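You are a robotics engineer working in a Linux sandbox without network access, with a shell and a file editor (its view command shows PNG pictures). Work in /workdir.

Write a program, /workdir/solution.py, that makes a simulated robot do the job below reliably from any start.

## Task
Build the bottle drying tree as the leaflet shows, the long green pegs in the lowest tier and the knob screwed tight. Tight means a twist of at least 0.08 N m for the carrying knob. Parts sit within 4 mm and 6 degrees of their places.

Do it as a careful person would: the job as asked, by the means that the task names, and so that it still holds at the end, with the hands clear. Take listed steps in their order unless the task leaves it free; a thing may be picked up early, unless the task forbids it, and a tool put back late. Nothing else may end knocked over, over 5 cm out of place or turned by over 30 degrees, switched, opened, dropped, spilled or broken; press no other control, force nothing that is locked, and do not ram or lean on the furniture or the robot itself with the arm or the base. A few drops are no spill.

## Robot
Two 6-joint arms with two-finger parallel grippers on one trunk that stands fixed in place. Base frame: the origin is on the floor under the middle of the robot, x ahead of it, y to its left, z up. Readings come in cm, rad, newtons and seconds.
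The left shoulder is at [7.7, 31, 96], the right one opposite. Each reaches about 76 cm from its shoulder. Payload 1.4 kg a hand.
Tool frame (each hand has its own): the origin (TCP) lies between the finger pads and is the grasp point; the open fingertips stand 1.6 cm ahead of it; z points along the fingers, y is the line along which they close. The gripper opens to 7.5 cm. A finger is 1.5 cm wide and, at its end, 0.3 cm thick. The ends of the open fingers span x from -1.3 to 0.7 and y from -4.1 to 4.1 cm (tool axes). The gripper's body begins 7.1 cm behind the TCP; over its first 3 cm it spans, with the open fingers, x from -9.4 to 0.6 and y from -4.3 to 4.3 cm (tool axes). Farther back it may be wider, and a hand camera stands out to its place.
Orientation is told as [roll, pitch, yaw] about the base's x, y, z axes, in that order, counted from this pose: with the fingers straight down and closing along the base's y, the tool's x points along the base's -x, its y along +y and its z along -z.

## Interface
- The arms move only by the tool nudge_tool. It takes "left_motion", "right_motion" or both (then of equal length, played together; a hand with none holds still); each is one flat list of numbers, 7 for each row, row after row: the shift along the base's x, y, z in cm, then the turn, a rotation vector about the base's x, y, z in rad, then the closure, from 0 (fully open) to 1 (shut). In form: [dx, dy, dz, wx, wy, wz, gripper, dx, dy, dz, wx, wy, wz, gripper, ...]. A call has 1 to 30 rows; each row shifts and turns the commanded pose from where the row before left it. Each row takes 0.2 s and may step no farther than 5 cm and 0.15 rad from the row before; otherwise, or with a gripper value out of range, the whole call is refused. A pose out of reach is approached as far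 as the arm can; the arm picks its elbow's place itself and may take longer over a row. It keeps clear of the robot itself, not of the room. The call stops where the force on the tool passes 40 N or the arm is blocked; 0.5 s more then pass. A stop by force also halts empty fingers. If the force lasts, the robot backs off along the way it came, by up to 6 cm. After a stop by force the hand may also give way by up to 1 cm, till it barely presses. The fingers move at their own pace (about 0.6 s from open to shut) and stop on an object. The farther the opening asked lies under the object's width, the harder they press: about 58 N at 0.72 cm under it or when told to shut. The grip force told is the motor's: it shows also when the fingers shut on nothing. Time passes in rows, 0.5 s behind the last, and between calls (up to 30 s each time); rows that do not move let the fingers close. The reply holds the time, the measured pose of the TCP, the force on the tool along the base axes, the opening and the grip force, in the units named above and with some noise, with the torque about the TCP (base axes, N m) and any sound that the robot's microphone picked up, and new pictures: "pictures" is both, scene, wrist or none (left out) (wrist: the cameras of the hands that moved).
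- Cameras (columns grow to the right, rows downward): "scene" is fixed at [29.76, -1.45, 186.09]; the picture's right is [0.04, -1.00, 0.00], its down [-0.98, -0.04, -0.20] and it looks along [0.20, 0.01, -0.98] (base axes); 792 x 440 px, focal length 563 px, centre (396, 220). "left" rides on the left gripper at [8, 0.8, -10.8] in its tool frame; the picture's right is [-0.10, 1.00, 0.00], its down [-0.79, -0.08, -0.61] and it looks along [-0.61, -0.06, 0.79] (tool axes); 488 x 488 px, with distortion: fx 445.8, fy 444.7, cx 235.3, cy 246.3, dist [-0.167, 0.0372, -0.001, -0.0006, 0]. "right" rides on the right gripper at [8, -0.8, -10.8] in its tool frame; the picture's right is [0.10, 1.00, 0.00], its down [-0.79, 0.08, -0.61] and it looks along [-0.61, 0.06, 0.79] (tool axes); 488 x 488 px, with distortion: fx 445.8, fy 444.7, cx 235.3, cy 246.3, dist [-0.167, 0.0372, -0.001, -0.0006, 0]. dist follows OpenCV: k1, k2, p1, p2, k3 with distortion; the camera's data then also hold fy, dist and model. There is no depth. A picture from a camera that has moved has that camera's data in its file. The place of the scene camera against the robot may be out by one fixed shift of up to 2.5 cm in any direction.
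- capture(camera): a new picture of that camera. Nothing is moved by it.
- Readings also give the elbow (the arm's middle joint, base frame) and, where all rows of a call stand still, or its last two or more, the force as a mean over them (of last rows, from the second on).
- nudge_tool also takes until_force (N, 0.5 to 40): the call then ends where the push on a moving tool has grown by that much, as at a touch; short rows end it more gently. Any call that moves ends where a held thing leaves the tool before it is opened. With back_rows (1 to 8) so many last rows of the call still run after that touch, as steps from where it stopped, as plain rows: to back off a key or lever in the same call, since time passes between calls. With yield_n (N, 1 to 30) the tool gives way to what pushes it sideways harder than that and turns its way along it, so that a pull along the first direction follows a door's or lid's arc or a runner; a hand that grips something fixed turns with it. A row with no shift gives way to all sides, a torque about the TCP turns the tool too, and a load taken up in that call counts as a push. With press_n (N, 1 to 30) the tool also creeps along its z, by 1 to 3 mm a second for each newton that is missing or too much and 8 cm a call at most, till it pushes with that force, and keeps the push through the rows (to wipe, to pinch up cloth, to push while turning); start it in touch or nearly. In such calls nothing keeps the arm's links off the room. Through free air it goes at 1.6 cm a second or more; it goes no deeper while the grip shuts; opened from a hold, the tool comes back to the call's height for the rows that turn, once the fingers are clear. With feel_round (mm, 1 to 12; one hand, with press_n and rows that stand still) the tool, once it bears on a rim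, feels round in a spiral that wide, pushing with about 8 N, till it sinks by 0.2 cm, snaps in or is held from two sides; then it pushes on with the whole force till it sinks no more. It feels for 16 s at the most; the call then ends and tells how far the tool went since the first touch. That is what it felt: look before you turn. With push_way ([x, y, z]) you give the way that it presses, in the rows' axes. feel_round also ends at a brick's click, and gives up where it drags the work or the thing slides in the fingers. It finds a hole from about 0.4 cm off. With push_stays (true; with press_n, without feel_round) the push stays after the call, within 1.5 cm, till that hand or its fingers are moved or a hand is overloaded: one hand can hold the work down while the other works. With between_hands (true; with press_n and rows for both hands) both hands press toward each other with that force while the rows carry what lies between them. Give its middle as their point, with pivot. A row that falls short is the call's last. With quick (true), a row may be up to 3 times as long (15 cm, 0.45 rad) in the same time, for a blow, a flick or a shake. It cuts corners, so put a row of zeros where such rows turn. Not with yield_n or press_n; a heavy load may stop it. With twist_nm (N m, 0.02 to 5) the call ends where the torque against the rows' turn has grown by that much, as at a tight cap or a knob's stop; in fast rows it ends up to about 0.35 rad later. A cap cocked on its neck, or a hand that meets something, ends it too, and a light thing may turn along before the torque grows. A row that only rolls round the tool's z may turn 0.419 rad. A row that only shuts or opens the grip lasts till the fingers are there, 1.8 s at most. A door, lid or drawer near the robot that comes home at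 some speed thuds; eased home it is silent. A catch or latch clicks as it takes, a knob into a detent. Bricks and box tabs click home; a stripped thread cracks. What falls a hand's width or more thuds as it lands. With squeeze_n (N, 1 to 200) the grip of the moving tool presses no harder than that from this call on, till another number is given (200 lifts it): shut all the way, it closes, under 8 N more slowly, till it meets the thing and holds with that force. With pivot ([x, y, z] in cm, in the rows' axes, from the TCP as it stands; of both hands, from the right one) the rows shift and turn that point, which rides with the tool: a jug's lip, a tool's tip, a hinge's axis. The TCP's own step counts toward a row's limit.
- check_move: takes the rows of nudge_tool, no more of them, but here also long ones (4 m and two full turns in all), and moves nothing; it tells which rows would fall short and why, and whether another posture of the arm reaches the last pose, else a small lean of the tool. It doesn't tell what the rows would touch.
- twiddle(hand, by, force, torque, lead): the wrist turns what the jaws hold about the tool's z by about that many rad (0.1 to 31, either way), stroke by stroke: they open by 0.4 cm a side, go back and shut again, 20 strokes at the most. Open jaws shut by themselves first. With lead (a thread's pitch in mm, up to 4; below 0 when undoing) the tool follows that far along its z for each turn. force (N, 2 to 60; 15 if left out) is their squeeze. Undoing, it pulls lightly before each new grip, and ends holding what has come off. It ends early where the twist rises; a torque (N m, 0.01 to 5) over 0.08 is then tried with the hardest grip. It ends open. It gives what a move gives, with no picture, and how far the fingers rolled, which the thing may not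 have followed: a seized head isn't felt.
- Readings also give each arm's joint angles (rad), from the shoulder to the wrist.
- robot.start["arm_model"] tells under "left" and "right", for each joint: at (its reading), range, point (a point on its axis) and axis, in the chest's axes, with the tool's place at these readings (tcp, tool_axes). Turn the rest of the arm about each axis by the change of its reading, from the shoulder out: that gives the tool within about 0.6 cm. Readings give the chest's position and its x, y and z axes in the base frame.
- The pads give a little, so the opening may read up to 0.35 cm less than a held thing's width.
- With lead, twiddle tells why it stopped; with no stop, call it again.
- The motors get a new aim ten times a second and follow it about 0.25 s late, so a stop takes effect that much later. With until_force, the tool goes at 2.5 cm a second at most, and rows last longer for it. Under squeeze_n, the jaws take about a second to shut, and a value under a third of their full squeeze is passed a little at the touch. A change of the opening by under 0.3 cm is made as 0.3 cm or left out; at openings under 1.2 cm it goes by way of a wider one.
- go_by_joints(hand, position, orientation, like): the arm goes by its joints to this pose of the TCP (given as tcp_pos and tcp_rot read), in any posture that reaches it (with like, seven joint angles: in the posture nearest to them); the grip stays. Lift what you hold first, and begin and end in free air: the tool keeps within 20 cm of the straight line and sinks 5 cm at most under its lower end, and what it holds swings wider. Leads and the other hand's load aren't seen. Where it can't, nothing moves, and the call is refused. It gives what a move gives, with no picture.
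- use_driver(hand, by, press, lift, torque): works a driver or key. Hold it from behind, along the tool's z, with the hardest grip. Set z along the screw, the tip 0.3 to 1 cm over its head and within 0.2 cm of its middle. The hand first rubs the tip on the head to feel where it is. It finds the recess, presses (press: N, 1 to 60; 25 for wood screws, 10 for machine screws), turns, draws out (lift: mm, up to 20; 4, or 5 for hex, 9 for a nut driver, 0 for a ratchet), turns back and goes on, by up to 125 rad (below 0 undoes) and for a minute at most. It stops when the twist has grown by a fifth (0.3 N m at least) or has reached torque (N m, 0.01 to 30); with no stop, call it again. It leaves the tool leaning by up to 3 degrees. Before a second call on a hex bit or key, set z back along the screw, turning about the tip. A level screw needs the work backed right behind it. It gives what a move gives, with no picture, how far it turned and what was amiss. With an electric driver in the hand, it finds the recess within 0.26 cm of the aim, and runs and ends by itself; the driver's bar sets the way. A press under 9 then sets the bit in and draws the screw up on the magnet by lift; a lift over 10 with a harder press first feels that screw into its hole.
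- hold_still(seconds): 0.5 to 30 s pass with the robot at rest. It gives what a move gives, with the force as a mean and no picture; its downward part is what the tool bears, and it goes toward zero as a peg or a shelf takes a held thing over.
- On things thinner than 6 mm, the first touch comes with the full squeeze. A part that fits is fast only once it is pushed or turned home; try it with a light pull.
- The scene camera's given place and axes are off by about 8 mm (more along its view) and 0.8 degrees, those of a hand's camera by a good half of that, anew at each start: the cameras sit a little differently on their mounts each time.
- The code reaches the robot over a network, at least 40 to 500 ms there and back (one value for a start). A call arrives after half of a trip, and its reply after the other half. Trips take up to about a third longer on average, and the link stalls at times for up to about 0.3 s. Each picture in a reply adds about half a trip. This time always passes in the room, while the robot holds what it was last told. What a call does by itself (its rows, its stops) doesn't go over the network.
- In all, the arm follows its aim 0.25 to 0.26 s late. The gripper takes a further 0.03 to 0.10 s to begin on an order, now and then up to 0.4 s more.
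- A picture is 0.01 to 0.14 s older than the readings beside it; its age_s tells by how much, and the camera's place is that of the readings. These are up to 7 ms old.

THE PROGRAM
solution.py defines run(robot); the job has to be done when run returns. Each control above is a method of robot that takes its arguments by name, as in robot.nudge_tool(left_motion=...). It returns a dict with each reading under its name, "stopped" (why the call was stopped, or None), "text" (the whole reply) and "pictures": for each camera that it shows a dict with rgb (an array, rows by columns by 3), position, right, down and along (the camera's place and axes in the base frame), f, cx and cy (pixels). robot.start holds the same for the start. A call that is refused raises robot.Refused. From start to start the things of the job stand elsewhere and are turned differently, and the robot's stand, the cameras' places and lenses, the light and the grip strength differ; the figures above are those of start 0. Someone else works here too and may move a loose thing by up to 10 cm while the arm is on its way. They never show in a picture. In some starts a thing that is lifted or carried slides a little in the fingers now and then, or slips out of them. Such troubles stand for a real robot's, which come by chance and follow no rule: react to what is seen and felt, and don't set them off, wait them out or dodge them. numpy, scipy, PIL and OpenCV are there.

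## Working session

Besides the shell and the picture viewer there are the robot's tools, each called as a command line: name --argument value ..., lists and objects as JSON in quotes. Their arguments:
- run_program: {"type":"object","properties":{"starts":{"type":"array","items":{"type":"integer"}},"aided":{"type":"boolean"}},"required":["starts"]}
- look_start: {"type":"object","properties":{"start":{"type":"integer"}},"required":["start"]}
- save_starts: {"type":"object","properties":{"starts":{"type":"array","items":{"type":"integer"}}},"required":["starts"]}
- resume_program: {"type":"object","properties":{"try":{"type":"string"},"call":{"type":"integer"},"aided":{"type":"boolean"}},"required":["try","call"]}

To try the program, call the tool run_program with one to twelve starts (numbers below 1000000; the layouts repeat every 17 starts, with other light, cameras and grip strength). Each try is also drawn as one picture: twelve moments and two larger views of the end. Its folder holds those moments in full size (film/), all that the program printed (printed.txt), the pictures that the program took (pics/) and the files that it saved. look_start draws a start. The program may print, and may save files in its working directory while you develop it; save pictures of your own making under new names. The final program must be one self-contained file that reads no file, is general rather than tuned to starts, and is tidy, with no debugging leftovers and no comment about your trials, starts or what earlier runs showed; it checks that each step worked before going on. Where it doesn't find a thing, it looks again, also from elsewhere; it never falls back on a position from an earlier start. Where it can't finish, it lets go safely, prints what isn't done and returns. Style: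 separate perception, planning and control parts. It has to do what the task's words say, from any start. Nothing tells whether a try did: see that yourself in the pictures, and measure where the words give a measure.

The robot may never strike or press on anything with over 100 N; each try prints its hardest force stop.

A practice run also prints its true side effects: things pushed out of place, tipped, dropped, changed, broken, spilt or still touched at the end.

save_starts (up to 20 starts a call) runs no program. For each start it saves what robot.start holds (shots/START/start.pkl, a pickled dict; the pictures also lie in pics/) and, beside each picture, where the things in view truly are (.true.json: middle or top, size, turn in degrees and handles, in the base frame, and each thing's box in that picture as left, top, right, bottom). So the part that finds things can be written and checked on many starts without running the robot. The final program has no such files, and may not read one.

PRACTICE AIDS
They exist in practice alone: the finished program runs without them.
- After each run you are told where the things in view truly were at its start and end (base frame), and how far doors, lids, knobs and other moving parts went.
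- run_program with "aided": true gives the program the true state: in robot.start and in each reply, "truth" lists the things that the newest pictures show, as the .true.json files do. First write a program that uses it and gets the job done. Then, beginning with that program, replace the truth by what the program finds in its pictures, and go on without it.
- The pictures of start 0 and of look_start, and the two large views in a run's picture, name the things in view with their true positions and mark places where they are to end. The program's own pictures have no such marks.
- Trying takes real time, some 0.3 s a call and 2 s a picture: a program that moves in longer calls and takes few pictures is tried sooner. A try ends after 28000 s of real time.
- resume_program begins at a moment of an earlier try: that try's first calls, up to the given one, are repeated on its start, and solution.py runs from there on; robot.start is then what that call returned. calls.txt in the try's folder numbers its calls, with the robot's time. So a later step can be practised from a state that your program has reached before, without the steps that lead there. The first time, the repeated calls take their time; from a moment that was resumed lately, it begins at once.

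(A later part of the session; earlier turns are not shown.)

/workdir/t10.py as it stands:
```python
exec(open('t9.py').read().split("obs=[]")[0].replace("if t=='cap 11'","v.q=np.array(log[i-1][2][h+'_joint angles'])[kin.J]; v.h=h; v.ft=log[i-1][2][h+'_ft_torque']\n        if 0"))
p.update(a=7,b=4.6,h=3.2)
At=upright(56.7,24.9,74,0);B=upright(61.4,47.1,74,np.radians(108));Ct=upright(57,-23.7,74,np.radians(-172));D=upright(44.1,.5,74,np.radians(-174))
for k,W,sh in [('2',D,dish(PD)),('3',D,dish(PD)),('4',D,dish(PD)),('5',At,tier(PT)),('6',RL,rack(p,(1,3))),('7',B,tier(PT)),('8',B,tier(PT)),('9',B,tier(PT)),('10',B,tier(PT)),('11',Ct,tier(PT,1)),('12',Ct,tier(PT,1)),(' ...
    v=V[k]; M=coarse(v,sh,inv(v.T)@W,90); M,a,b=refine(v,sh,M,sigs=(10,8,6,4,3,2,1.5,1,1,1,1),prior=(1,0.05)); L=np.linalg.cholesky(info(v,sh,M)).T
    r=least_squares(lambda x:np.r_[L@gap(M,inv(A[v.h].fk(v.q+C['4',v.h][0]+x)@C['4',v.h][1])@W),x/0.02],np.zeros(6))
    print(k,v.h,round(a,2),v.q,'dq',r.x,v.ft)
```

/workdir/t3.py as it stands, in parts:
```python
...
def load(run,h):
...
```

```bash
cd /workdir && ls -la && cat src/a_geometry.py && cat kin.py && cat dev.py
```

```text
total 56244
drwxr-xr-x  9 agent agent     4096 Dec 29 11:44 .
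drwxr-xr-x 22 root  root      4096 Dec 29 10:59 ..
drwxr-xr-x  2 agent agent     4096 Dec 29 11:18 __pycache__
-rw-r--r--  1 agent agent     1765 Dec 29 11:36 cal.pkl
-rw-r--r--  1 agent agent     2964 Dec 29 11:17 dev.py
-rw-r--r--  1 agent agent 57462656 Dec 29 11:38 handviews.pkl
-rw-r--r--  1 agent agent     1825 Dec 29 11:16 kin.py
-rw-r--r--  1 agent agent      669 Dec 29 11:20 mont.py
drwxr-xr-x  2 agent agent     4096 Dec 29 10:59 pics
drwxr-xr-x  7 agent agent     4096 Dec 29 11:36 runs
drwxr-xr-x 19 agent agent     4096 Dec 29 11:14 shots
-rw-r--r--  1 agent agent     1214 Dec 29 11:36 solution.py
drwxr-xr-x  2 agent agent     4096 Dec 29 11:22 src
drwxr-xr-x  3 agent agent     4096 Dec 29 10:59 start0
-rw-r--r--  1 agent agent      411 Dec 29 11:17 t0.py
-rw-r--r--  1 agent agent     1194 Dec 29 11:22 t1.py
-rw-r--r--  1 agent agent      951 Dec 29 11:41 t10.py
-rw-r--r--  1 agent agent      958 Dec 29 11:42 t11.py
-rw-r--r--  1 agent agent      979 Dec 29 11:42 t12.py
-rw-r--r--  1 agent agent     2306 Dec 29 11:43 t13.py
-rw-r--r--  1 agent agent      549 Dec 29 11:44 t14.py
-rw-r--r--  1 agent agent     1104 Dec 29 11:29 t2.py
-rw-r--r--  1 agent agent     2045 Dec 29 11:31 t3.py
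-rw-r--r--  1 agent agent     1252 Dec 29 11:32 t4.py
-rw-r--r--  1 agent agent     1017 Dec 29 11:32 t5.py
-rw-r--r--  1 agent agent      726 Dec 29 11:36 t6.py
-rw-r--r--  1 agent agent      918 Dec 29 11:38 t7.py
-rw-r--r--  1 agent agent     1059 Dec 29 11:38 t8.py
-rw-r--r--  1 agent agent     1812 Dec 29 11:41 t9.py
drwxr-xr-x  2 agent agent     4096 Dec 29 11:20 v
-rw-r--r--  1 agent agent     9841 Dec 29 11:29 vis.py
import itertools

import cv2
import numpy as np
from scipy.optimize import least_squares
from scipy.spatial.transform import Rotation

# =============================================================================
# Geometry (lengths in cm, angles in rad, poses as 4 x 4 matrices)
# =============================================================================

EX, EY, EZ = np.eye(3)
QUARTER = np.pi / 2


def unit(v):
    v = np.asarray(v, float)
    return v / np.maximum(np.linalg.norm(v, axis=-1, keepdims=True), 1e-12)


def cross(a, b):
    a, b = np.asarray(a), np.asarray(b)
    return np.stack([a[..., 1] * b[..., 2] - a[..., 2] * b[..., 1],
                     a[..., 2] * b[..., 0] - a[..., 0] * b[..., 2],
                     a[..., 0] * b[..., 1] - a[..., 1] * b[..., 0]], -1)


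def rot(vector):
    """Rotation matrix of a rotation vector."""
    return cv2.Rodrigues(np.asarray(vector, float).reshape(3, 1))[0]


def rotvec(matrix):
    return Rotation.from_matrix(matrix).as_rotvec()


def pose(rotation=np.eye(3), place=(0.0, 0.0, 0.0)):
    out = np.eye(4)
    out[:3, :3], out[:3, 3] = rotation, place
    return out


def shift(*vector):
    return pose(place=np.ravel(vector))


def spin(vector):
    return pose(rot(vector))


def inv(frame):
    return pose(frame[:3, :3].T, -frame[:3, :3].T @ frame[:3, 3])


def carry(frame, points):
    return np.asarray(points, float) @ frame[:3, :3].T + frame[:3, 3]


def stepped(frame, step):
    """The frame shifted by step[:3] and turned about its origin by step[3:], in its parent's axes."""
    return pose(rot(step[3:]) @ frame[:3, :3], frame[:3, 3] + step[:3])


def gap(target, frame):
    """The step that takes frame to target."""
    return np.r_[target[:3, 3] - frame[:3, 3], rotvec(target[:3, :3] @ frame[:3, :3].T)]


def orthonormal(matrix):
    u, _, vt = np.linalg.svd(matrix)
    return u @ vt


def aligning(a, b):
    """The least rotation that turns direction a into direction b."""
    axis = cross(a, b)
    return rot(unit(axis) * np.arctan2(np.linalg.norm(axis), np.dot(a, b)))


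def angle_between(a, b):
    return float(np.arctan2(np.linalg.norm(cross(a, b)), np.dot(a, b)))


def wrap(angle, period=2 * np.pi):
    return (angle + period / 2) % period - period / 2


def heading(frame):
    return float(np.arctan2(frame[1, 0] - frame[0, 1], frame[0, 0] + frame[1, 1]))


def upright(x, y, z, yaw):
    return pose(rot(EZ * yaw), (x, y, z))
import numpy as np
from scipy.spatial.transform import Rotation as Rot
R0 = np.diag([-1.0, 1.0, -1.0])
J = [0,1,3,4,5,6]
def rv(v):
    v=np.asarray(v,float); t=np.linalg.norm(v)
    if t<1e-12: return np.eye(3)
    k=v/t; K=np.array([[0,-k[2],k[1]],[k[2],0,-k[0]],[-k[1],k[0],0]])
    return np.eye(3)+np.sin(t)*K+(1-np.cos(t))*K@K
def logR(R): return Rot.from_matrix(R).as_rotvec()
def T_(R,p):
    T=np.eye(4); T[:3,:3]=R; T[:3,3]=p; return T
def rpy2R(r): return Rot.from_euler('xyz',r).as_matrix()@R0
def R2rpy(R): return Rot.from_matrix(R@R0.T).as_euler('xyz')
def ortho(M):
    U,_,Vt=np.linalg.svd(M); return U@Vt
class Arm:
    def __init__(s,start,side):
        m=start['arm_model'][side]
        C=ortho(np.array(start['chest axes']).T); c=np.array(start['chest position'])
        s.at=np.array(m['at'])[J]; s.rng=np.array(m['range'])[J]
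        s.pt=np.array(m['point'])[J]@C.T+c
        ax=np.array(m['axis'])[J]@C.T; s.ax=ax/np.linalg.norm(ax,axis=1)[:,None]
        s.T0=T_(C@ortho(np.array(m['tool_axes']).T),C@np.array(m['tcp'])+c)
    def fk(s,q,full=False):
        T=np.eye(4); P=[];A=[]
        for i in range(6):
            P.append(T[:3,:3]@s.pt[i]+T[:3,3]); A.append(T[:3,:3]@s.ax[i])
            R=rv(s.ax[i]*(q[i]-s.at[i])); T=T@T_(R,s.pt[i]-R@s.pt[i])
        T=T@s.T0
        return (T,np.array(P),np.array(A)) if full else T
    def ik(s,T,q0,n=60):
        q=np.array(q0,float)
        for _ in range(n):
            F,P,A=s.fk(q,True)
            e=np.r_[T[:3,3]-F[:3,3],20*logR(T[:3,:3]@F[:3,:3].T)]
            if np.linalg.norm(e)<1e-3: break
            Jm=np.vstack([np.cross(A,F[:3,3]-P).T,20*A.T])
            d=np.linalg.solve(Jm.T@Jm+0.5*np.eye(6),Jm.T@e)
            d*=min(1,0.4/np.abs(d).max())
            q=np.clip(q+d,s.rng[:,0],s.rng[:,1])
        return q,np.linalg.norm(e)
from kin import *
import pickle
from scipy.optimize import least_squares
np.set_printoptions(precision=3,suppress=True,linewidth=170)
def camT(p): return T_(ortho(np.c_[p['right'],p['down'],p['along']]),p['position'])
class Rig:
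    def __init__(s,robot):
        s.r=robot; s.last=robot.start; s.log=[]
        st=robot.start
        if 'arm_model' not in st: st=dict(st); st['arm_model']=None
        s.arm={h:Arm(robot.start,h) for h in ('left','right')}
        s.cmd={h:s.meas(h) for h in s.arm}
        s.grip={h:0.0 for h in s.arm}
        s.X={h:np.linalg.inv(s.meas(h))@camT(robot.start['pictures'][h]) for h in s.arm} if all(h in robot.start['pictures'] for h in s.arm) else None
    def meas(s,h): return T_(rpy2R(s.last[h+'_tcp_rot']),s.last[h+'_tcp_pos'])
    def q(s,h): return np.array(s.last[h+'_joint angles'])[J]
    def rec(s,tag,r):
        if 'left_tcp_pos' in r: s.last=r
        s.log.append((tag,{h:s.cmd[h].copy() for h in s.cmd},r)); return r
    def rows(s,h,poses,g=None):
        if g is not None: s.grip[h]=g
        out=[];T=s.cmd[h]
        for P in poses:
            out.append(list(P[:3,3]-T[:3,3])+list(logR(P[:3,:3]@T[:3,:3].T))+[s.grip[h]]);T=P
        return out
    def play(s,h,poses,g=None,tag='move',**kw):
        for i in range(0,len(poses),30):
            ch=poses[i:i+30]
            rows=s.rows(h,ch,g)
            r=s.r.nudge_tool(**{h+'_motion':[float(x) for x in np.ravel(rows)]},**kw)
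            s.cmd[h]=ch[-1]
            s.rec(tag,r)
            if r['stopped']: print('STOP',tag,r['stopped']); break
        return r
    def lin(s,h,T,step=3.,rot=0.1,**kw):
        A=s.cmd[h]; w=logR(T[:3,:3]@A[:3,:3].T); d=T[:3,3]-A[:3,3]
        n=int(max(1,np.ceil(np.linalg.norm(d)/step),np.ceil(np.linalg.norm(w)/rot)))
        return s.play(h,[T_(rv(w*k/n)@A[:3,:3],A[:3,3]+d*k/n) for k in range(1,n+1)],**kw)
    def joint(s,h,q1,**kw):
        a=s.arm[h]; q0,_=a.ik(s.cmd[h],s.q(h))
        n=1
        while True:
            P=[a.fk(q0+(q1-q0)*k/n) for k in range(1,n+1)]
            R=np.array(s.rows(h,P))
            if np.linalg.norm(R[:,:3],axis=1).max()<3.5 and np.linalg.norm(R[:,3:6],axis=1).max()<0.13: break
            n+=1
        return s.play(h,P,**kw)
    def lookq(s,h,pos,target,q0=None,px=(235,150),zmin=92):
        a=s.arm[h]
        v=np.array([(px[0]-235)/445,(px[1]-246)/445,1.]); v/=np.linalg.norm(v)
        def f(q):
            C=a.fk(q)@s.X[h]; d=np.array(target)-C[:3,3]; d/=np.linalg.norm(d)
            return np.r_[C[:3,3]-pos,100*(C[:3,:3]@v-d),0.5*(q[4]-1.57),0.5*q[5],10*max(0,zmin-a.fk(q)[2,3])]
        q0=np.array([0,0.3,1.3,1.0,1.57,0]) if q0 is None else q0
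        lo=a.rng[:,0]+0.08; lo[2]=0.45
        r=least_squares(f,q0,bounds=(lo,a.rng[:,1]-0.08))
        return r.x
    def snap(s,cam,tag=''):
        r=s.r.capture(camera=cam); s.rec('cap '+tag,r); return r['pictures'][cam]
    def save(s,name='log.pkl'):
        pickle.dump((s.r.start,s.log),open(name,'wb'))
```

```bash
cd /workdir && cat vis.py && cat mont.py && cat solution.py
```

```text
exec(open('/workdir/src/a_geometry.py').read())
np.set_printoptions(precision=3,suppress=True,linewidth=170)

class Shape:
    def __init__(s):
        s.rods=[]; s.boxes=[]; s.walls=[]
        s.fixed=[]; s.sides=[]
    def rod(s,a,b,ra,rb=None,edges=True,hide=True,n=None):
        a,b=np.array(a,float),np.array(b,float); rb=ra if rb is None else rb
        if hide: s.rods.append((a,b,min(ra,rb)))
        if edges: s.sides.append((a,b,ra,rb,n or 12))
    def ring(s,c,nrm,r,n=24):
        R=aligning(EZ,unit(nrm)); t=np.arange(n)*2*np.pi/n
        u=np.c_[np.cos(t),np.sin(t),0*t]@R.T
        s.fixed.append((np.array(c)+r*u,cross(unit(nrm),u)))
    def bar(s,a,b,n=6):
        a,b=np.array(a,float),np.array(b,float); t=((np.arange(n)+0.5)/n*0.9+0.05)[:,None]
        s.fixed.append((a+t*(b-a),np.tile(unit(b-a),(n,1))))
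    def box(s,T,half): s.boxes.append((T,np.array(half)))
    def outline(s,eye):
        P=[f[0] for f in s.fixed]; D=[f[1] for f in s.fixed]
        for a,b,ra,rb,n in s.sides:
            L=np.linalg.norm(b-a); z=(b-a)/L; e=eye-a; h=e@z; x=e-h*z; d=np.linalg.norm(x); x/=d; y=cross(z,x)
            c=np.clip((ra+(rb-ra)*h/L)/d,-1,1); t=((np.arange(n)+0.5)/n)[:,None]
            for sg in (1,-1):
                u=c*x+sg*np.sqrt(1-c*c)*y; p,q=a+ra*u,b+rb*u
                P.append(p+t*(q-p)); D.append(np.tile(unit(q-p),(n,1)))
        s.group=np.concatenate([np.full(len(p),i) for i,p in enumerate(P)])
        return np.vstack(P),np.vstack(D)
    def hides(s,P,eye,slack=0.04):
        V=eye-P; hid=np.zeros(len(P),bool)
        for a,b,r in s.rods:
            L=np.linalg.norm(b-a); z=(b-a)/L; o=P-a; oz=o@z; vz=V@z; vz=np.where(abs(vz)<1e-9,1e-9,vz)
            A=(V*V).sum(1)-vz*vz+1e-12; B=(o*V).sum(1)-oz*vz; C=(o*o).sum(1)-oz*oz-(r-slack)**2
            disc=B*B-A*C; q=np.sqrt(np.maximum(disc,0))
            t0,t1=(slack-oz)/vz,(L-slack-oz)/vz
            lo=np.maximum(np.maximum((-B-q)/A,np.minimum(t0,t1)),0); hi=np.minimum(np.minimum((-B+q)/A,np.maximum(t0,t1)),1)
            hid|=(disc>0)&(lo<hi)
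        for T,half in s.boxes:
            o=(P-T[:3,3])@T[:3,:3]; v=V@T[:3,:3]; v=np.where(abs(v)<1e-9,1e-9,v)
            t0,t1=(-(half-slack)-o)/v,((half-slack)-o)/v
            hid|=np.maximum(np.minimum(t0,t1).max(1),0)<np.minimum(np.maximum(t0,t1).min(1),1)
        for r,z0,z1 in s.walls:
            A=(V[:,:2]**2).sum(1)+1e-12; B=(P[:,:2]*V[:,:2]).sum(1); C=(P[:,:2]**2).sum(1)-r*r
            disc=B*B-A*C; q=np.sqrt(np.maximum(disc,0))
            for t in ((-B-q)/A,(-B+q)/A):
                z=P[:,2]+t*V[:,2]; hid|=(disc>0)&(t>0)&(t<1)&(z>z0)&(z<z1-slack)
        return hid

class View:
    def __init__(s,p):
        rgb=p['rgb']; s.f=p['f']; s.T=pose(orthonormal(np.c_[p['right'],p['down'],p['along']]),p['position'])
        s.c=np.array([p['cx'],p['cy']],float)-0.5; s.valid=np.ones(rgb.shape[:2],np.uint8); s.hand='dist' in p
        if 'dist' in p:
            K=np.array([[p['f'],0,p['cx']],[0,p['fy'],p['cy']],[0,0,1]]); s.c=np.array([p['cx'],p['cy']])+24
            K2=np.array([[s.f,0,s.c[0]],[0,s.f,s.c[1]],[0,0,1]])
            mx,my=cv2.initUndistortRectifyMap(K,np.array(p['dist'],float),None,K2,(rgb.shape[1]+48,rgb.shape[0]+48),cv2.CV_32F)
            s.valid=((mx>1)&(my>1)&(mx<rgb.shape[1]-2)&(my<rgb.shape[0]-2)).astype(np.uint8)
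            rgb=cv2.remap(rgb,mx,my,cv2.INTER_CUBIC,borderMode=cv2.BORDER_REPLICATE)
        s.rgb=rgb; s.img=cv2.GaussianBlur(rgb.astype(np.float32),(0,0),0.7)
        s.gx=cv2.Sobel(s.img,cv2.CV_32F,1,0)/8; s.gy=cv2.Sobel(s.img,cv2.CV_32F,0,1)/8
    def proj(s,Pc): return s.f*Pc[...,:2]/np.maximum(Pc[...,2:],0.5)+s.c
    def samp(s,im,uv):
        return cv2.remap(im,uv[...,0].astype(np.float32),uv[...,1].astype(np.float32),cv2.INTER_LINEAR,borderMode=cv2.BORDER_REPLICATE)
    def edges(s,uv,n,reach,sig):
        o=np.arange(-reach,reach+0.01,0.5); t=n[:,::-1]*[1,-1]; G=0
        for k in (-1.5,0,1.5):
            g=uv[:,None]+o[None,:,None]*n[:,None]+k*t[:,None]
            G=G+(s.samp(s.gx,g)*n[:,None,:1]+s.samp(s.gy,g)*n[:,None,1:])/3
        m=np.linalg.norm(G,axis=2)
        peak=(m[:,1:-1]>=m[:,:-2])&(m[:,1:-1]>m[:,2:])&(m[:,1:-1]>2.5)
        sc=peak*np.minimum(m[:,1:-1],20)*np.exp(-0.5*(o[1:-1]/sig)**2)
        j=sc.argmax(1)+1; i=np.arange(len(uv)); a,b,c=m[i,j-1],m[i,j],m[i,j+1]
        d=o[j]+0.25*np.clip((a-c)/np.minimum(a-2*b+c,-1e-6),-1,1)
        return d,b*(sc.max(1)>0)
def proj_outline(v,shape,M):
    eye=inv(M)[:3,3]; P,D=shape.outline(eye); Pc=carry(M,P); uv=v.proj(Pc)
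    t=unit(v.proj(Pc+0.01*D@M[:3,:3].T)-uv); n=t[:,::-1]*[1,-1]
    ok=~shape.hides(P,eye)&(Pc[:,2]>2)
    h,w=v.valid.shape; ii=np.clip(uv.round().astype(int),0,[w-1,h-1]); ok&=(v.valid[ii[:,1],ii[:,0]]>0)&(uv>1).all(1)&(uv<[w-2,h-2]).all(1)
    return Pc,uv,n,ok
def coarse(v,shape,M,R=50):
    Pc,uv,n,ok=proj_outline(v,shape,M); uv,n=uv[ok],n[ok]
    gx=np.pad(v.gx,((R+2,R+2),(R+2,R+2),(0,0))); gy=np.pad(v.gy,((R+2,R+2),(R+2,R+2),(0,0))); S=np.zeros((2*R+1,2*R+1),np.float32)
    for (x,y),nn in zip(uv.round().astype(int),n):
        a,b=gx[y+2:y+2*R+3,x+2:x+2*R+3],gy[y+2:y+2*R+3,x+2:x+2*R+3]
        g=a*nn[0]+b*nn[1]; red=g[...,0]-g[...,1]
        S+=np.minimum(np.abs(red),8)+0.3*np.minimum(np.linalg.norm(g,axis=2),8)
    S=cv2.GaussianBlur(S,(0,0),1.5); y,x=np.unravel_index(S.argmax(),S.shape); c=uv.mean(0)-v.c
    return pose(aligning(unit(np.r_[c,v.f]),unit(np.r_[c+[x-R,y-R],v.f])))@M
def refine(v,shape,M,sigs=(8,6,4,3,2,1.5,1,1,1),prior=(2,0.15)):
    M0=M
    for sg in sigs:
        Pc,uv,n,ok=proj_outline(v,shape,M); Pc,uv,n=Pc[ok],uv[ok],n[ok]
        d,st=v.edges(uv,n,np.ceil(2.5*sg),sg)
        g=np.c_[n,-(n*Pc[:,:2]).sum(1)/Pc[:,2]]*v.f/Pc[:,2:]
        Jm=np.c_[g,cross(Pc-M[:3,3],g)]; x=np.zeros(6); W=np.diag([prior[0]**-2.]*3+[prior[1]**-2.]*3)*sg**2*4
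        for _ in range(4):
            w=np.minimum(st/10,1)/(1+((d-Jm@x)/(0.6*sg))**2)
            x=np.linalg.solve(Jm.T@(Jm*w[:,None])+W,Jm.T@(w*d)+W@gap(M0,M))
        M=stepped(M,x)
    r=d-Jm@x
    return M,np.mean((abs(r)<1)&(st>0)),np.median(abs(r[st>0]))
def draw(v,items,k=3,crop=True):
    im=(255*(v.rgb[:,:,::-1]/255.)**0.7).astype(np.uint8); im=cv2.resize(im,None,fx=k,fy=k,interpolation=cv2.INTER_CUBIC); U=[]
    for shape,M in items:
        Pc,uv,n,ok=proj_outline(v,shape,M); U.append(uv[ok])
        for p in uv[ok]: cv2.circle(im,tuple((((p+0.5)*k-0.5)*16).astype(int)),16,(0,255,0),-1,cv2.LINE_AA,4)
    if crop:
        U=np.vstack(U); a=np.maximum((U.min(0)-12)*k,0).astype(int); b=((U.max(0)+12)*k).astype(int); im=im[a[1]:b[1],a[0]:b[0]]
    return im[::-1,::-1].copy() if v.hand else im

def plug(s,z0,half,h,ch,yaw):
    T=upright(0,0,z0,yaw); s.box(T@shift(0,0,(h-ch)/2),(half,half,(h-ch)/2)); s.box(T@shift(0,0,h/2),(half-ch,half-ch,h/2))
    for k in range(4):
        F=T@spin(EZ*k*QUARTER)
        s.bar(*carry(F,[(half,half,0),(half,half,h-ch)])); s.bar(*carry(F,[(half,-half,0),(half,half,0)])); s.bar(*carry(F,[(half,-half,h-ch),(half,half,h-ch)]))
        s.bar(*carry(F,[(half-ch,ch-half,h),(half-ch,half-ch,h)]),n=4)
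def tier(p,top=False):
    s=Shape(); s.rod((0,0,0),(0,0,p['H']),p['R'],n=16); s.ring((0,0,p['H']),EZ,p['R'],36); s.ring((0,0,0),EZ,p['R'],36)
    for k in range(4):
        F=rot(EZ*k*QUARTER); m=F@[p['mr'],0,p['mz']]; a=F@[np.sin(p['tilt']),0,np.cos(p['tilt'])]
        s.rod(m-3.9*a,m,p['ro'],edges=False); s.rod(m-3.4*a,m-0.1*a,p['ro'],hide=False,n=10); s.ring(m,a,p['ro'],20); s.ring(m,a,p['ri'],16)
    if top: s.rod((0,0,p['H']),(0,0,8.9),p['sr'],n=4)
    else: plug(s,p['H'],p['half'],9.5-p['H'],p['ch'],np.pi/4)
    return s
def dish(p):
    s=Shape(); s.ring((0,0,p['rh']),EZ,p['Ro'],120); s.ring((0,0,p['rh']),EZ,p['Ri'],120); s.ring((0,0,p['fz']),EZ,p['Rf'],120); s.ring((0,0,0),EZ,p['Rb'],120)
    s.walls.append(((p['Rf']+p['Rb'])/2,0,p['rh'])); s.rod((0,0,0),(0,0,p['fz']),p['Rb'],edges=False)
    s.rod((0,0,p['cz']),(0,0,p['bz']),p['br'],n=4); s.ring((0,0,p['bz']),EZ,p['br'],30); s.ring((0,0,p['cz']),EZ,p['br'],30); s.ring((0,0,p['fz']),EZ,p['cr'],40)
    plug(s,p['bz'],p['half'],5.5-p['bz'],p['ch'],0)
    return s
def bundle(build,p,free,obs,sigs=(3,2,1.5,1,1,1)):
    """obs: list of [view, M, args]"""
    for sg in sigs:
        rowsJ=[];rowsd=[];rowsw=[]; N=len(free)+6*len(obs)
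        for i,(v,M,arg) in enumerate(obs):
            sh=build(p,*arg); Pc,uv,n,ok=proj_outline(v,sh,M); Jm=np.zeros((len(uv),N))
            for j,k in enumerate(free):
                P2,_=build({**p,k:p[k]+1e-3},*arg).outline(inv(M)[:3,3]); Jm[:,j]=((v.proj(carry(M,P2))-uv)*n).sum(1)/1e-3
            g=np.c_[n,-(n*Pc[:,:2]).sum(1)/Pc[:,2]]*v.f/Pc[:,2:]
            Jm[:,len(free)+6*i:len(free)+6*i+6]=np.c_[g,cross(Pc-M[:3,3],g)]
            d,st=v.edges(uv[ok],n[ok],np.ceil(2.5*sg),sg); rowsJ.append(Jm[ok]); rowsd.append(d); rowsw.append(np.minimum(st/10,1))
        Jm=np.vstack(rowsJ); d=np.concatenate(rowsd); w0=np.concatenate(rowsw); x=np.zeros(N)
        for _ in range(5):
            w=w0/(1+((d-Jm@x)/(0.6*sg))**2); H=Jm.T@(Jm*w[:,None])+np.eye(N)*3; x=np.linalg.solve(H,Jm.T@(w*d))
        for j,k in enumerate(free): p[k]+=x[j]
        for i,o in enumerate(obs): o[1]=stepped(o[1],x[len(free)+6*i:][:6])
    sd=np.sqrt(np.diag(np.linalg.inv(H)))*0.5
    print(' '.join(f'{k}={p[k]:.3f}({sd[j]:.3f})' for j,k in enumerate(free)),'med',np.median(abs(d-Jm@x)[w0>0]))
    return p
PT=dict(H=7.5,R=1.9,mr=4.29,mz=3.59,tilt=0.698,ro=0.95,ri=0.615,half=1.0,ch=0.25,sr=0.54)
PD=dict(rh=2.817,Ro=12.2,Ri=11.844,Rf=11.255,Rb=11.65,fz=0.71,cz=1.79,bz=3.5,br=2.07,cr=3.42,half=1.,ch=0.25)
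def info(v,shape,M):
    Pc,uv,n,ok=proj_outline(v,shape,M); Pc,uv,n=Pc[ok],uv[ok],n[ok]
    d,st=v.edges(uv,n,3,1); g=np.c_[n,-(n*Pc[:,:2]).sum(1)/Pc[:,2]]*v.f/Pc[:,2:]
    Jm=np.c_[g,cross(Pc-M[:3,3],g)]; w=np.minimum(st/10,1)/(1+(d/0.6)**2)
    return Jm.T@(Jm*w[:,None])
import cv2,sys,numpy as np
def mont(ims,cols,out,labels=None):
    h=max(i.shape[0] for i in ims); w=max(i.shape[1] for i in ims)
    rows=(len(ims)+cols-1)//cols
    M=np.zeros((rows*h,cols*w,3),np.uint8)
    for k,i in enumerate(ims):
        y,x=k//cols*h,k%cols*w
        M[y:y+i.shape[0],x:x+i.shape[1]]=i
        if labels: cv2.putText(M,str(labels[k]),(x+4,y+16),0,0.5,(0,255,255),1)
    cv2.imwrite(out,M)
if __name__=='__main__':
    fs=sys.argv[3:]
    ims=[cv2.imread(f) for f in fs]
    ims=[i[::-1,::-1].copy() if 'scene' not in f and 'film' not in f else i for i,f in zip(ims,fs)]
    mont(ims,int(sys.argv[2]),sys.argv[1],[f.split('/')[-1] for f in fs])
import sys,os
sys.path.insert(0,'/workdir')
from dev import *
C=pickle.load(open('/workdir/cal.pkl','rb'))
def run(robot):
    g=Rig(robot); S='11'
    D=np.array([t for t in robot.start['truth'] if t['name']=='drip dish'][0]['centre'])
    park=np.array([-0.7,0.0,1.5,1.3,1.57,0])
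    def go(h,T,mode='lin',**kw):
        a=g.arm[h]; q,e=a.ik(T,g.q(h)); assert e<0.1,e
        q=q-C[S,h][0]
        return g.joint(h,q,**kw) if mode=='joint' else g.lin(h,a.fk(q),**kw)
    for h in ('left','right'): g.joint(h,park)
    g.joint('left',g.lookq('left',(34,27,108),(36,-6,106),zmin=95))
    for yaw in (0,0.8,1.57,2.3,-0.7):
        go('right',T_(rpy2R([0,0,yaw]),(36,-6,97)),'joint'); g.rec('hold',robot.hold_still(seconds=0.5)); g.snap('left','hand'); g.snap('scene','hand')
    g.joint('right',park)
    h='left'
    R=rpy2R([0,0,-0.6])@rv([0,-0.0,0]); R=rv([0,0,-0.6])@rv([0,-0.5,0])@R0
    p=D+np.array([-8,0,0]); p[2]=90
    go(h,T_(R,p),'joint',g=1.0); p[2]=77.2; go(h,T_(R,p),step=2); g.snap('scene')
    for k in range(10):
        p[0]-=1; r=go(h,T_(R,p),step=0.5); print(k,r['left_tcp_pos'],r['left_force'],g.cmd[h][:3,3])
    g.snap('scene'); p[0]+=2; p[2]=90; go(h,T_(R,p)); g.joint(h,park)
    g.save()
```

View /workdir/start0/pics/000_scene.png

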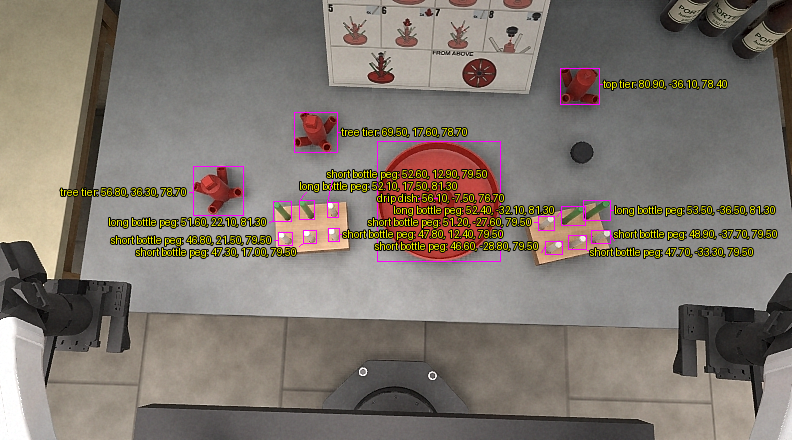

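```bash
cd /workdir && ls pics v runs shots/0 shots/0/pics && python3 -c "
import json
d=json.load(open('shots/0/pics/000_scene.true.json'))
print(json.dumps(d)[:3000])
" ; cat t8.py t9.py t13.py; cat runs/005_start11/printed.txt
```

```text
pics:

runs:
002_start3
003_start4
004_start11
004_start4
005_start11

shots/0:
pics
start.pkl

shots/0/pics:
000_left.json
000_left.png
000_left.true.json
000_right.json
000_right.png
000_right.true.json
000_scene.json
000_scene.png
000_scene.true.json

v:
a.png
leaf.png
m0.png
m1.png
m2.png
{"time_s": 0.0, "things": [{"name": "drip dish", "centre": [56.1, -7.5, 76.7], "size": [24.4, 24.4, 5.5], "yaw": 72.0, "tilt": 0, "foot_top_z": [74.0, 79.5], "box": [377, 141, 500, 261]}, {"name": "tree tier", "centre": [69.5, 17.6, 78.7], "size": [10.1, 10.1, 9.5], "yaw": -54.0, "tilt": 0, "foot_top_z": [74.0, 83.5], "box": [294, 112, 337, 152]}, {"name": "long bottle peg", "centre": [53.5, -36.5, 81.3], "size": [1.2, 1.2, 13.0], "yaw": -75.0, "tilt": 0, "foot_top_z": [74.8, 87.8], "box": [583, 200, 610, 220]}, {"name": "long bottle peg", "centre": [52.4, -32.1, 81.3], "size": [1.2, 1.2, 13.0], "yaw": -75.0, "tilt": 0, "foot_top_z": [74.8, 87.8], "box": [561, 206, 585, 225]}, {"name": "long bottle peg", "centre": [51.6, 22.1, 81.3], "size": [1.2, 1.2, 13.0], "yaw": -84.0, "tilt": 0, "foot_top_z": [74.8, 87.8], "box": [273, 201, 291, 221]}, {"name": "long bottle peg", "centre": [52.1, 17.5, 81.3], "size": [1.2, 1.2, 13.0], "yaw": -84.0, "tilt": 0, "foot_top_z": [74.8, 87.8], "box": [299, 200, 314, 219]}, {"name": "tree tier", "centre": [56.8, 36.3, 78.7], "size": [10.1, 10.1, 9.5], "yaw": 174.0, "tilt": 0, "foot_top_z": [74.0, 83.5], "box": [193, 166, 243, 215]}, {"name": "short bottle peg", "centre": [48.9, -37.7, 79.5], "size": [1.2, 1.2, 9.5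], "yaw": -75.0, "tilt": 0, "foot_top_z": [74.8, 84.3], "box": [591, 230, 610, 243]}, {"name": "short bottle peg", "centre": [47.7, -33.3, 79.5], "size": [1.2, 1.2, 9.5], "yaw": -75.0, "tilt": 0, "foot_top_z": [74.8, 84.3], "box": [568, 235, 586, 249]}, {"name": "short bottle peg", "centre": [46.6, -28.8, 79.5], "size": [1.2, 1.2, 9.5], "yaw": -75.0, "tilt": 0, "foot_top_z": [74.8, 84.3], "box": [545, 241, 562, 254]}, {"name": "short bottle peg", "centre": [51.2, -27.6, 79.5], "size": [1.2, 1.2, 9.5], "yaw": -75.0, "tilt": 0, "foot_top_z": [74.8, 84.3], "box": [538, 216, 554, 230]}, {"name": "top tier", "centre": [80.9, -36.1, 78.4], "size": [10.1, 10.1, 8.9], "yaw": 134.0, "tilt": 0, "foot_top_z": [74.0, 82.9], "box": [560, 68, 599, 104]}, {"name": "short bottle peg", "centre": [47.8, 12.4, 79.5], "size": [1.2, 1.2, 9.5], "yaw": -84.0, "tilt": 0, "foot_top_z": [74.8, 84.3], "box": [328, 228, 339, 241]}, {"name": "short bottle peg", "centre": [47.3, 17.0, 79.5], "size": [1.2, 1.2, 9.5], "yaw": -84.0, "tilt": 0, "foot_top_z": [74.8, 84.3], "box": [303, 230, 316, 243]}, {"name": "short bottle peg", "centre": [46.8, 21.5, 79.5], "size": [1.2, 1.2, 9.5], "yaw": -84.0, "tilt": 0, "foot_top_z": [74.8, 84.3], "box": [278, 232, 292, 245]}, {"name": "short bottle peg", "centre": [52.6, 12.9, 79.5], "size": [1.2, 1.2, 9.5], "yaw": -84.0, "tilt": 0, "foot_top_z": [74.8, 84.3], "box": [327, 202, 338, 217]}]}
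from vis import *
import pickle
from mont import mont
H=pickle.load(open('handviews.pkl','rb'))
def rect(v,M,f,xr,yr,k=26):
    xs=np.arange(xr[0],xr[1],1/k); ys=np.arange(yr[0],yr[1],1/k); Xg,Yg=np.meshgrid(xs,ys)
    uv=v.proj(carry(M,f(Xg,Yg))); im=v.samp((255*(v.rgb[:,:,::-1]/255.)**0.5).astype(np.uint8),uv)
    for x in range(int(xr[0]),int(xr[1])+1):
        for y in range(int(yr[0]),int(yr[1])+1):
            p=(int((x-xr[0])*k),int((y-yr[0])*k)); cv2.circle(im,p,2 if x%5==0 and y%5==0 else 1,(0,0,255) if x==0 or y==0 else (0,255,0),-1)
    return im
def fix(v,M,pts,px):
    r=least_squares(lambda x:np.r_[(v.proj(carry(stepped(M,x),pts))-px).ravel(),x[:3]/0.3,x[3:]/0.01],np.zeros(6)); return stepped(M,r.x)
ims=[]
off=np.array([0.6,0,0])
for i,yy in ((0,0),(0,4.5),(4,-4.5)):
    v,M=H[i]; print(inv(M)[:3,3]); ims.append(rect(v,M,lambda a,b:np.stack([a,0*a+yy,b],-1),(-14,12),(-22,4)))
for i,xx in ((2,-1),):
    v,M=H[i]; print(inv(M)[:3,3]); ims.append(rect(v,M,lambda a,b:np.stack([0*a+xx,a,b],-1),(-13,13),(-22,4)))
mont(ims,2,'v/a.png')
from vis import *
import pickle,kin
from mont import mont
C=pickle.load(open('cal.pkl','rb'))
st,log=pickle.load(open('runs/003_start4/log.pkl','rb')); A={h:kin.Arm(st,h) for h in('left','right')}
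V={}
for i,(t,c,r) in enumerate(log):
    if t.startswith('cap') and 'scene' not in r['pictures']:
        h=list(r['pictures'])[0]; v=View(r['pictures'][h]); v.T=A[h].fk(np.array(log[i-1][2][h+'_joint angles'])[kin.J]+C['4',h][0])@C['4',h][1]; V[t[4:]]=v
        if t=='cap 11': print(log[i-1][2]['text'][:200],'...',log[i-1][2]['text'][-500:])
def rack(p,longs):
    s=Shape(); a,b,h=p['a'],p['b'],p['h']; s.box(shift(0,0,h/2),(a,b,h/2))
    for sx,sy in itertools.product((1,-1),(1,-1)): s.bar((sx*a,sy*b,0),(sx*a,sy*b,h))
    for z in (0,h):
        for sg in (1,-1): s.bar((-a,sg*b,z),(a,sg*b,z),20); s.bar((sg*a,-b,z),(sg*a,b,z),14)
    for k,(i,j) in enumerate(itertools.product((-1,0,1),(-1,1))):
        x,y=i*p['px'],j*p['py']; top=13.8 if k in longs else 10.3
        s.rod((x,y,h),(x,y,top-p['ch']),p['r']); s.ring((x,y,top-p['ch']),EZ,p['r'],16)
    return s
p=dict(a=6.8,b=4.4,h=3.0,px=4.6,py=2.4,r=0.6,ch=0.1)
RL=upright(42.3,26.55,74,np.radians(-73)); RR=upright(43.7,-23.25,74,np.radians(-89))
obs=[]
for k,W,lg in [('6',RL,(1,3)),('13',RR,(3,5)),('14',RR,(3,5)),('4',RR,(3,5))]:
    v=V[k]; obs.append([v,inv(v.T)@W,(lg,)])
for o in obs: o[1],a,b=refine(o[0],rack(p,*o[2]),o[1],prior=(0.2,0.01))
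bundle(rack,p,['a','b','h','r','ch'],obs,sigs=(8,6,5,4,3,2,1.5,1,1))
ims=[draw(v,[(rack(p,*a),M)],2) for v,M,a in obs[:3]]
for k in ('13','14'):
    v=V[k]; g=v.rgb.max(2); c={'13':(225,175),'14':(170,60)}[k]
    ims.append(cv2.resize((255*(v.rgb[max(c[1]-60,0):c[1]+60,c[0]-60:c[0]+60,::-1]/255.)**0.5).astype(np.uint8)[::-1,::-1],None,fx=4,fy=4,interpolation=cv2.INTER_CUBIC))
mont(ims,3,'v/a.png')
exec(open('t10.py').read().split("for k,W,sh in")[0])
from t3 import load,torques
C0=upright(59.9,-31.9,74,np.radians(-172)); EXTRA={'left':[],'right':[]}
for k,W,sh in [('2',D,dish(PD)),('4',D,dish(PD)),('5',At,tier(PT)),('6',RL,rack(p,(1,3))),('7',B,tier(PT)),('8',B,tier(PT)),('9',B,tier(PT)),('10',B,tier(PT)),('11',C0,tier(PT,1)),('12',Ct,tier(PT,1)),('13',RR,rack(p,(3,5))),('14',RR,rack(p,(3,5))),('15',D,dish(PD))]:
    v=V[k]; best=None
    for f in (0,1):
        M=coarse(v,sh,inv(A[v.h].fk(v.q+f*C['4',v.h][0])@C['4',v.h][1])@W,110)
        for _ in range(2): M,a,b=refine(v,sh,M,sigs=(10,8,6,4,3,2,1.5,1,1,1,1),prior=(3,0.1))
        if best is None or a>best[1]: best=M,a
    M,a=best; H=info(v,sh,M)
    EXTRA[v.h].append(dict(k=k,M=M,D=W,q=v.q,e=np.zeros(6),tau=torques(A[v.h],v.q),L=np.linalg.cholesky(np.linalg.inv(np.linalg.inv(H)+np.diag([0.05**2]*3+[0.004**2]*3))).T))
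def fkx(a,q,d):
    T=np.eye(4)
    for i in range(6):
        R=rot(a.ax[i]*(q[i]-a.at[i])); T=T@shift(d[i])@pose(R,a.pt[i]-R@a.pt[i])
    return T@a.T0
for h in ('right',):
    a,X,F=load('004_start4',h); F=F[:5]+F[17:]+EXTRA[h][2:]; n=len(EXTRA[h])-2
    for link in (0,1,2,3,4):
        def res(x,raw=False):
            R=[]; B=stepped(shift(a.pt[0]),np.r_[0,0,0,x[15:18]])@shift(-a.pt[0]); d=np.zeros((6,3)); d[link]=x[12:15]
            for o in F:
                q=o['q']+x[:6]+np.r_[0,x[18:21]*o['tau'][1:4],0,0]+x[21:27]*o['e']; Cc=B@fkx(a,q,d)@X@pose(rot(x[9:12]),x[6:9])
                e=gap(o['M'],inv(Cc)@o['D']); R.append(e if raw else o['L']@e)
            return np.array(R) if raw else np.r_[np.ravel(R),x[9:12]/0.008,x[6:9]/0.4,x[12:15]/2,x[15:18]/0.005,x[18:21]/0.004,x[21:]/0.3,x[:6]/0.05]
        r=least_squares(res,np.zeros(27)); x=r.x; R=res(x,True)
        print(h,link,round(r.cost),np.median(abs(R[:-n]),0)[:3]*10,np.sqrt((R[-n:]**2).mean(0))*[10,10,10,57,57,57],x[12:18])
        if link==0: print('   off',x[:6],'cam',x[6:12],1000*x[18:21])
        if link==0:
            F0=F; F=EXTRA[h]; print(res(x,True)*[1,1,1,57,57,57]); 
            o=F[0]; B=stepped(shift(a.pt[0]),x[12:18])@shift(-a.pt[0])
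            for o in F[:2]:
                q=o['q']+x[:6]+np.r_[0,x[18:21]*o['tau'][1:4],0,0]; W=B@a.fk(q)@X@pose(rot(x[9:12]),x[6:9])@o['M']; print(W[:3,3],W[:3,2])
            F=F0
0 [39.07, 3.11, 76.61] [1.8, -1.5, -0.8] [39.111  2.888 76.908]
1 [38.07, 3.16, 76.34] [2.5, -2.0, -1.1] [38.116  2.892 76.908]
2 [37.64, 3.02, 76.64] [1.8, 0.0, -1.1] [37.12   2.896 76.908]
3 [36.82, 2.87, 76.79] [3.5, -0.9, -0.3] [36.125  2.901 76.907]
4 [35.97, 2.81, 76.88] [3.4, -0.6, -0.5] [35.131  2.906 76.907]
5 [34.99, 2.83, 77.01] [2.8, -1.4, -0.5] [34.137  2.911 76.907]
6 [33.93, 2.69, 77.09] [3.5, -0.2, -0.3] [33.144  2.917 76.907]
7 [33.11, 2.65, 77.14] [2.7, -1.5, 2.6] [32.151  2.924 76.907]
8 [32.13, 2.53, 77.2] [4.2, -1.4, 0.7] [31.159  2.931 76.907]
9 [31.27, 2.46, 77.27] [3.9, -1.8, 0.0] [30.168  2.939 76.907]
```

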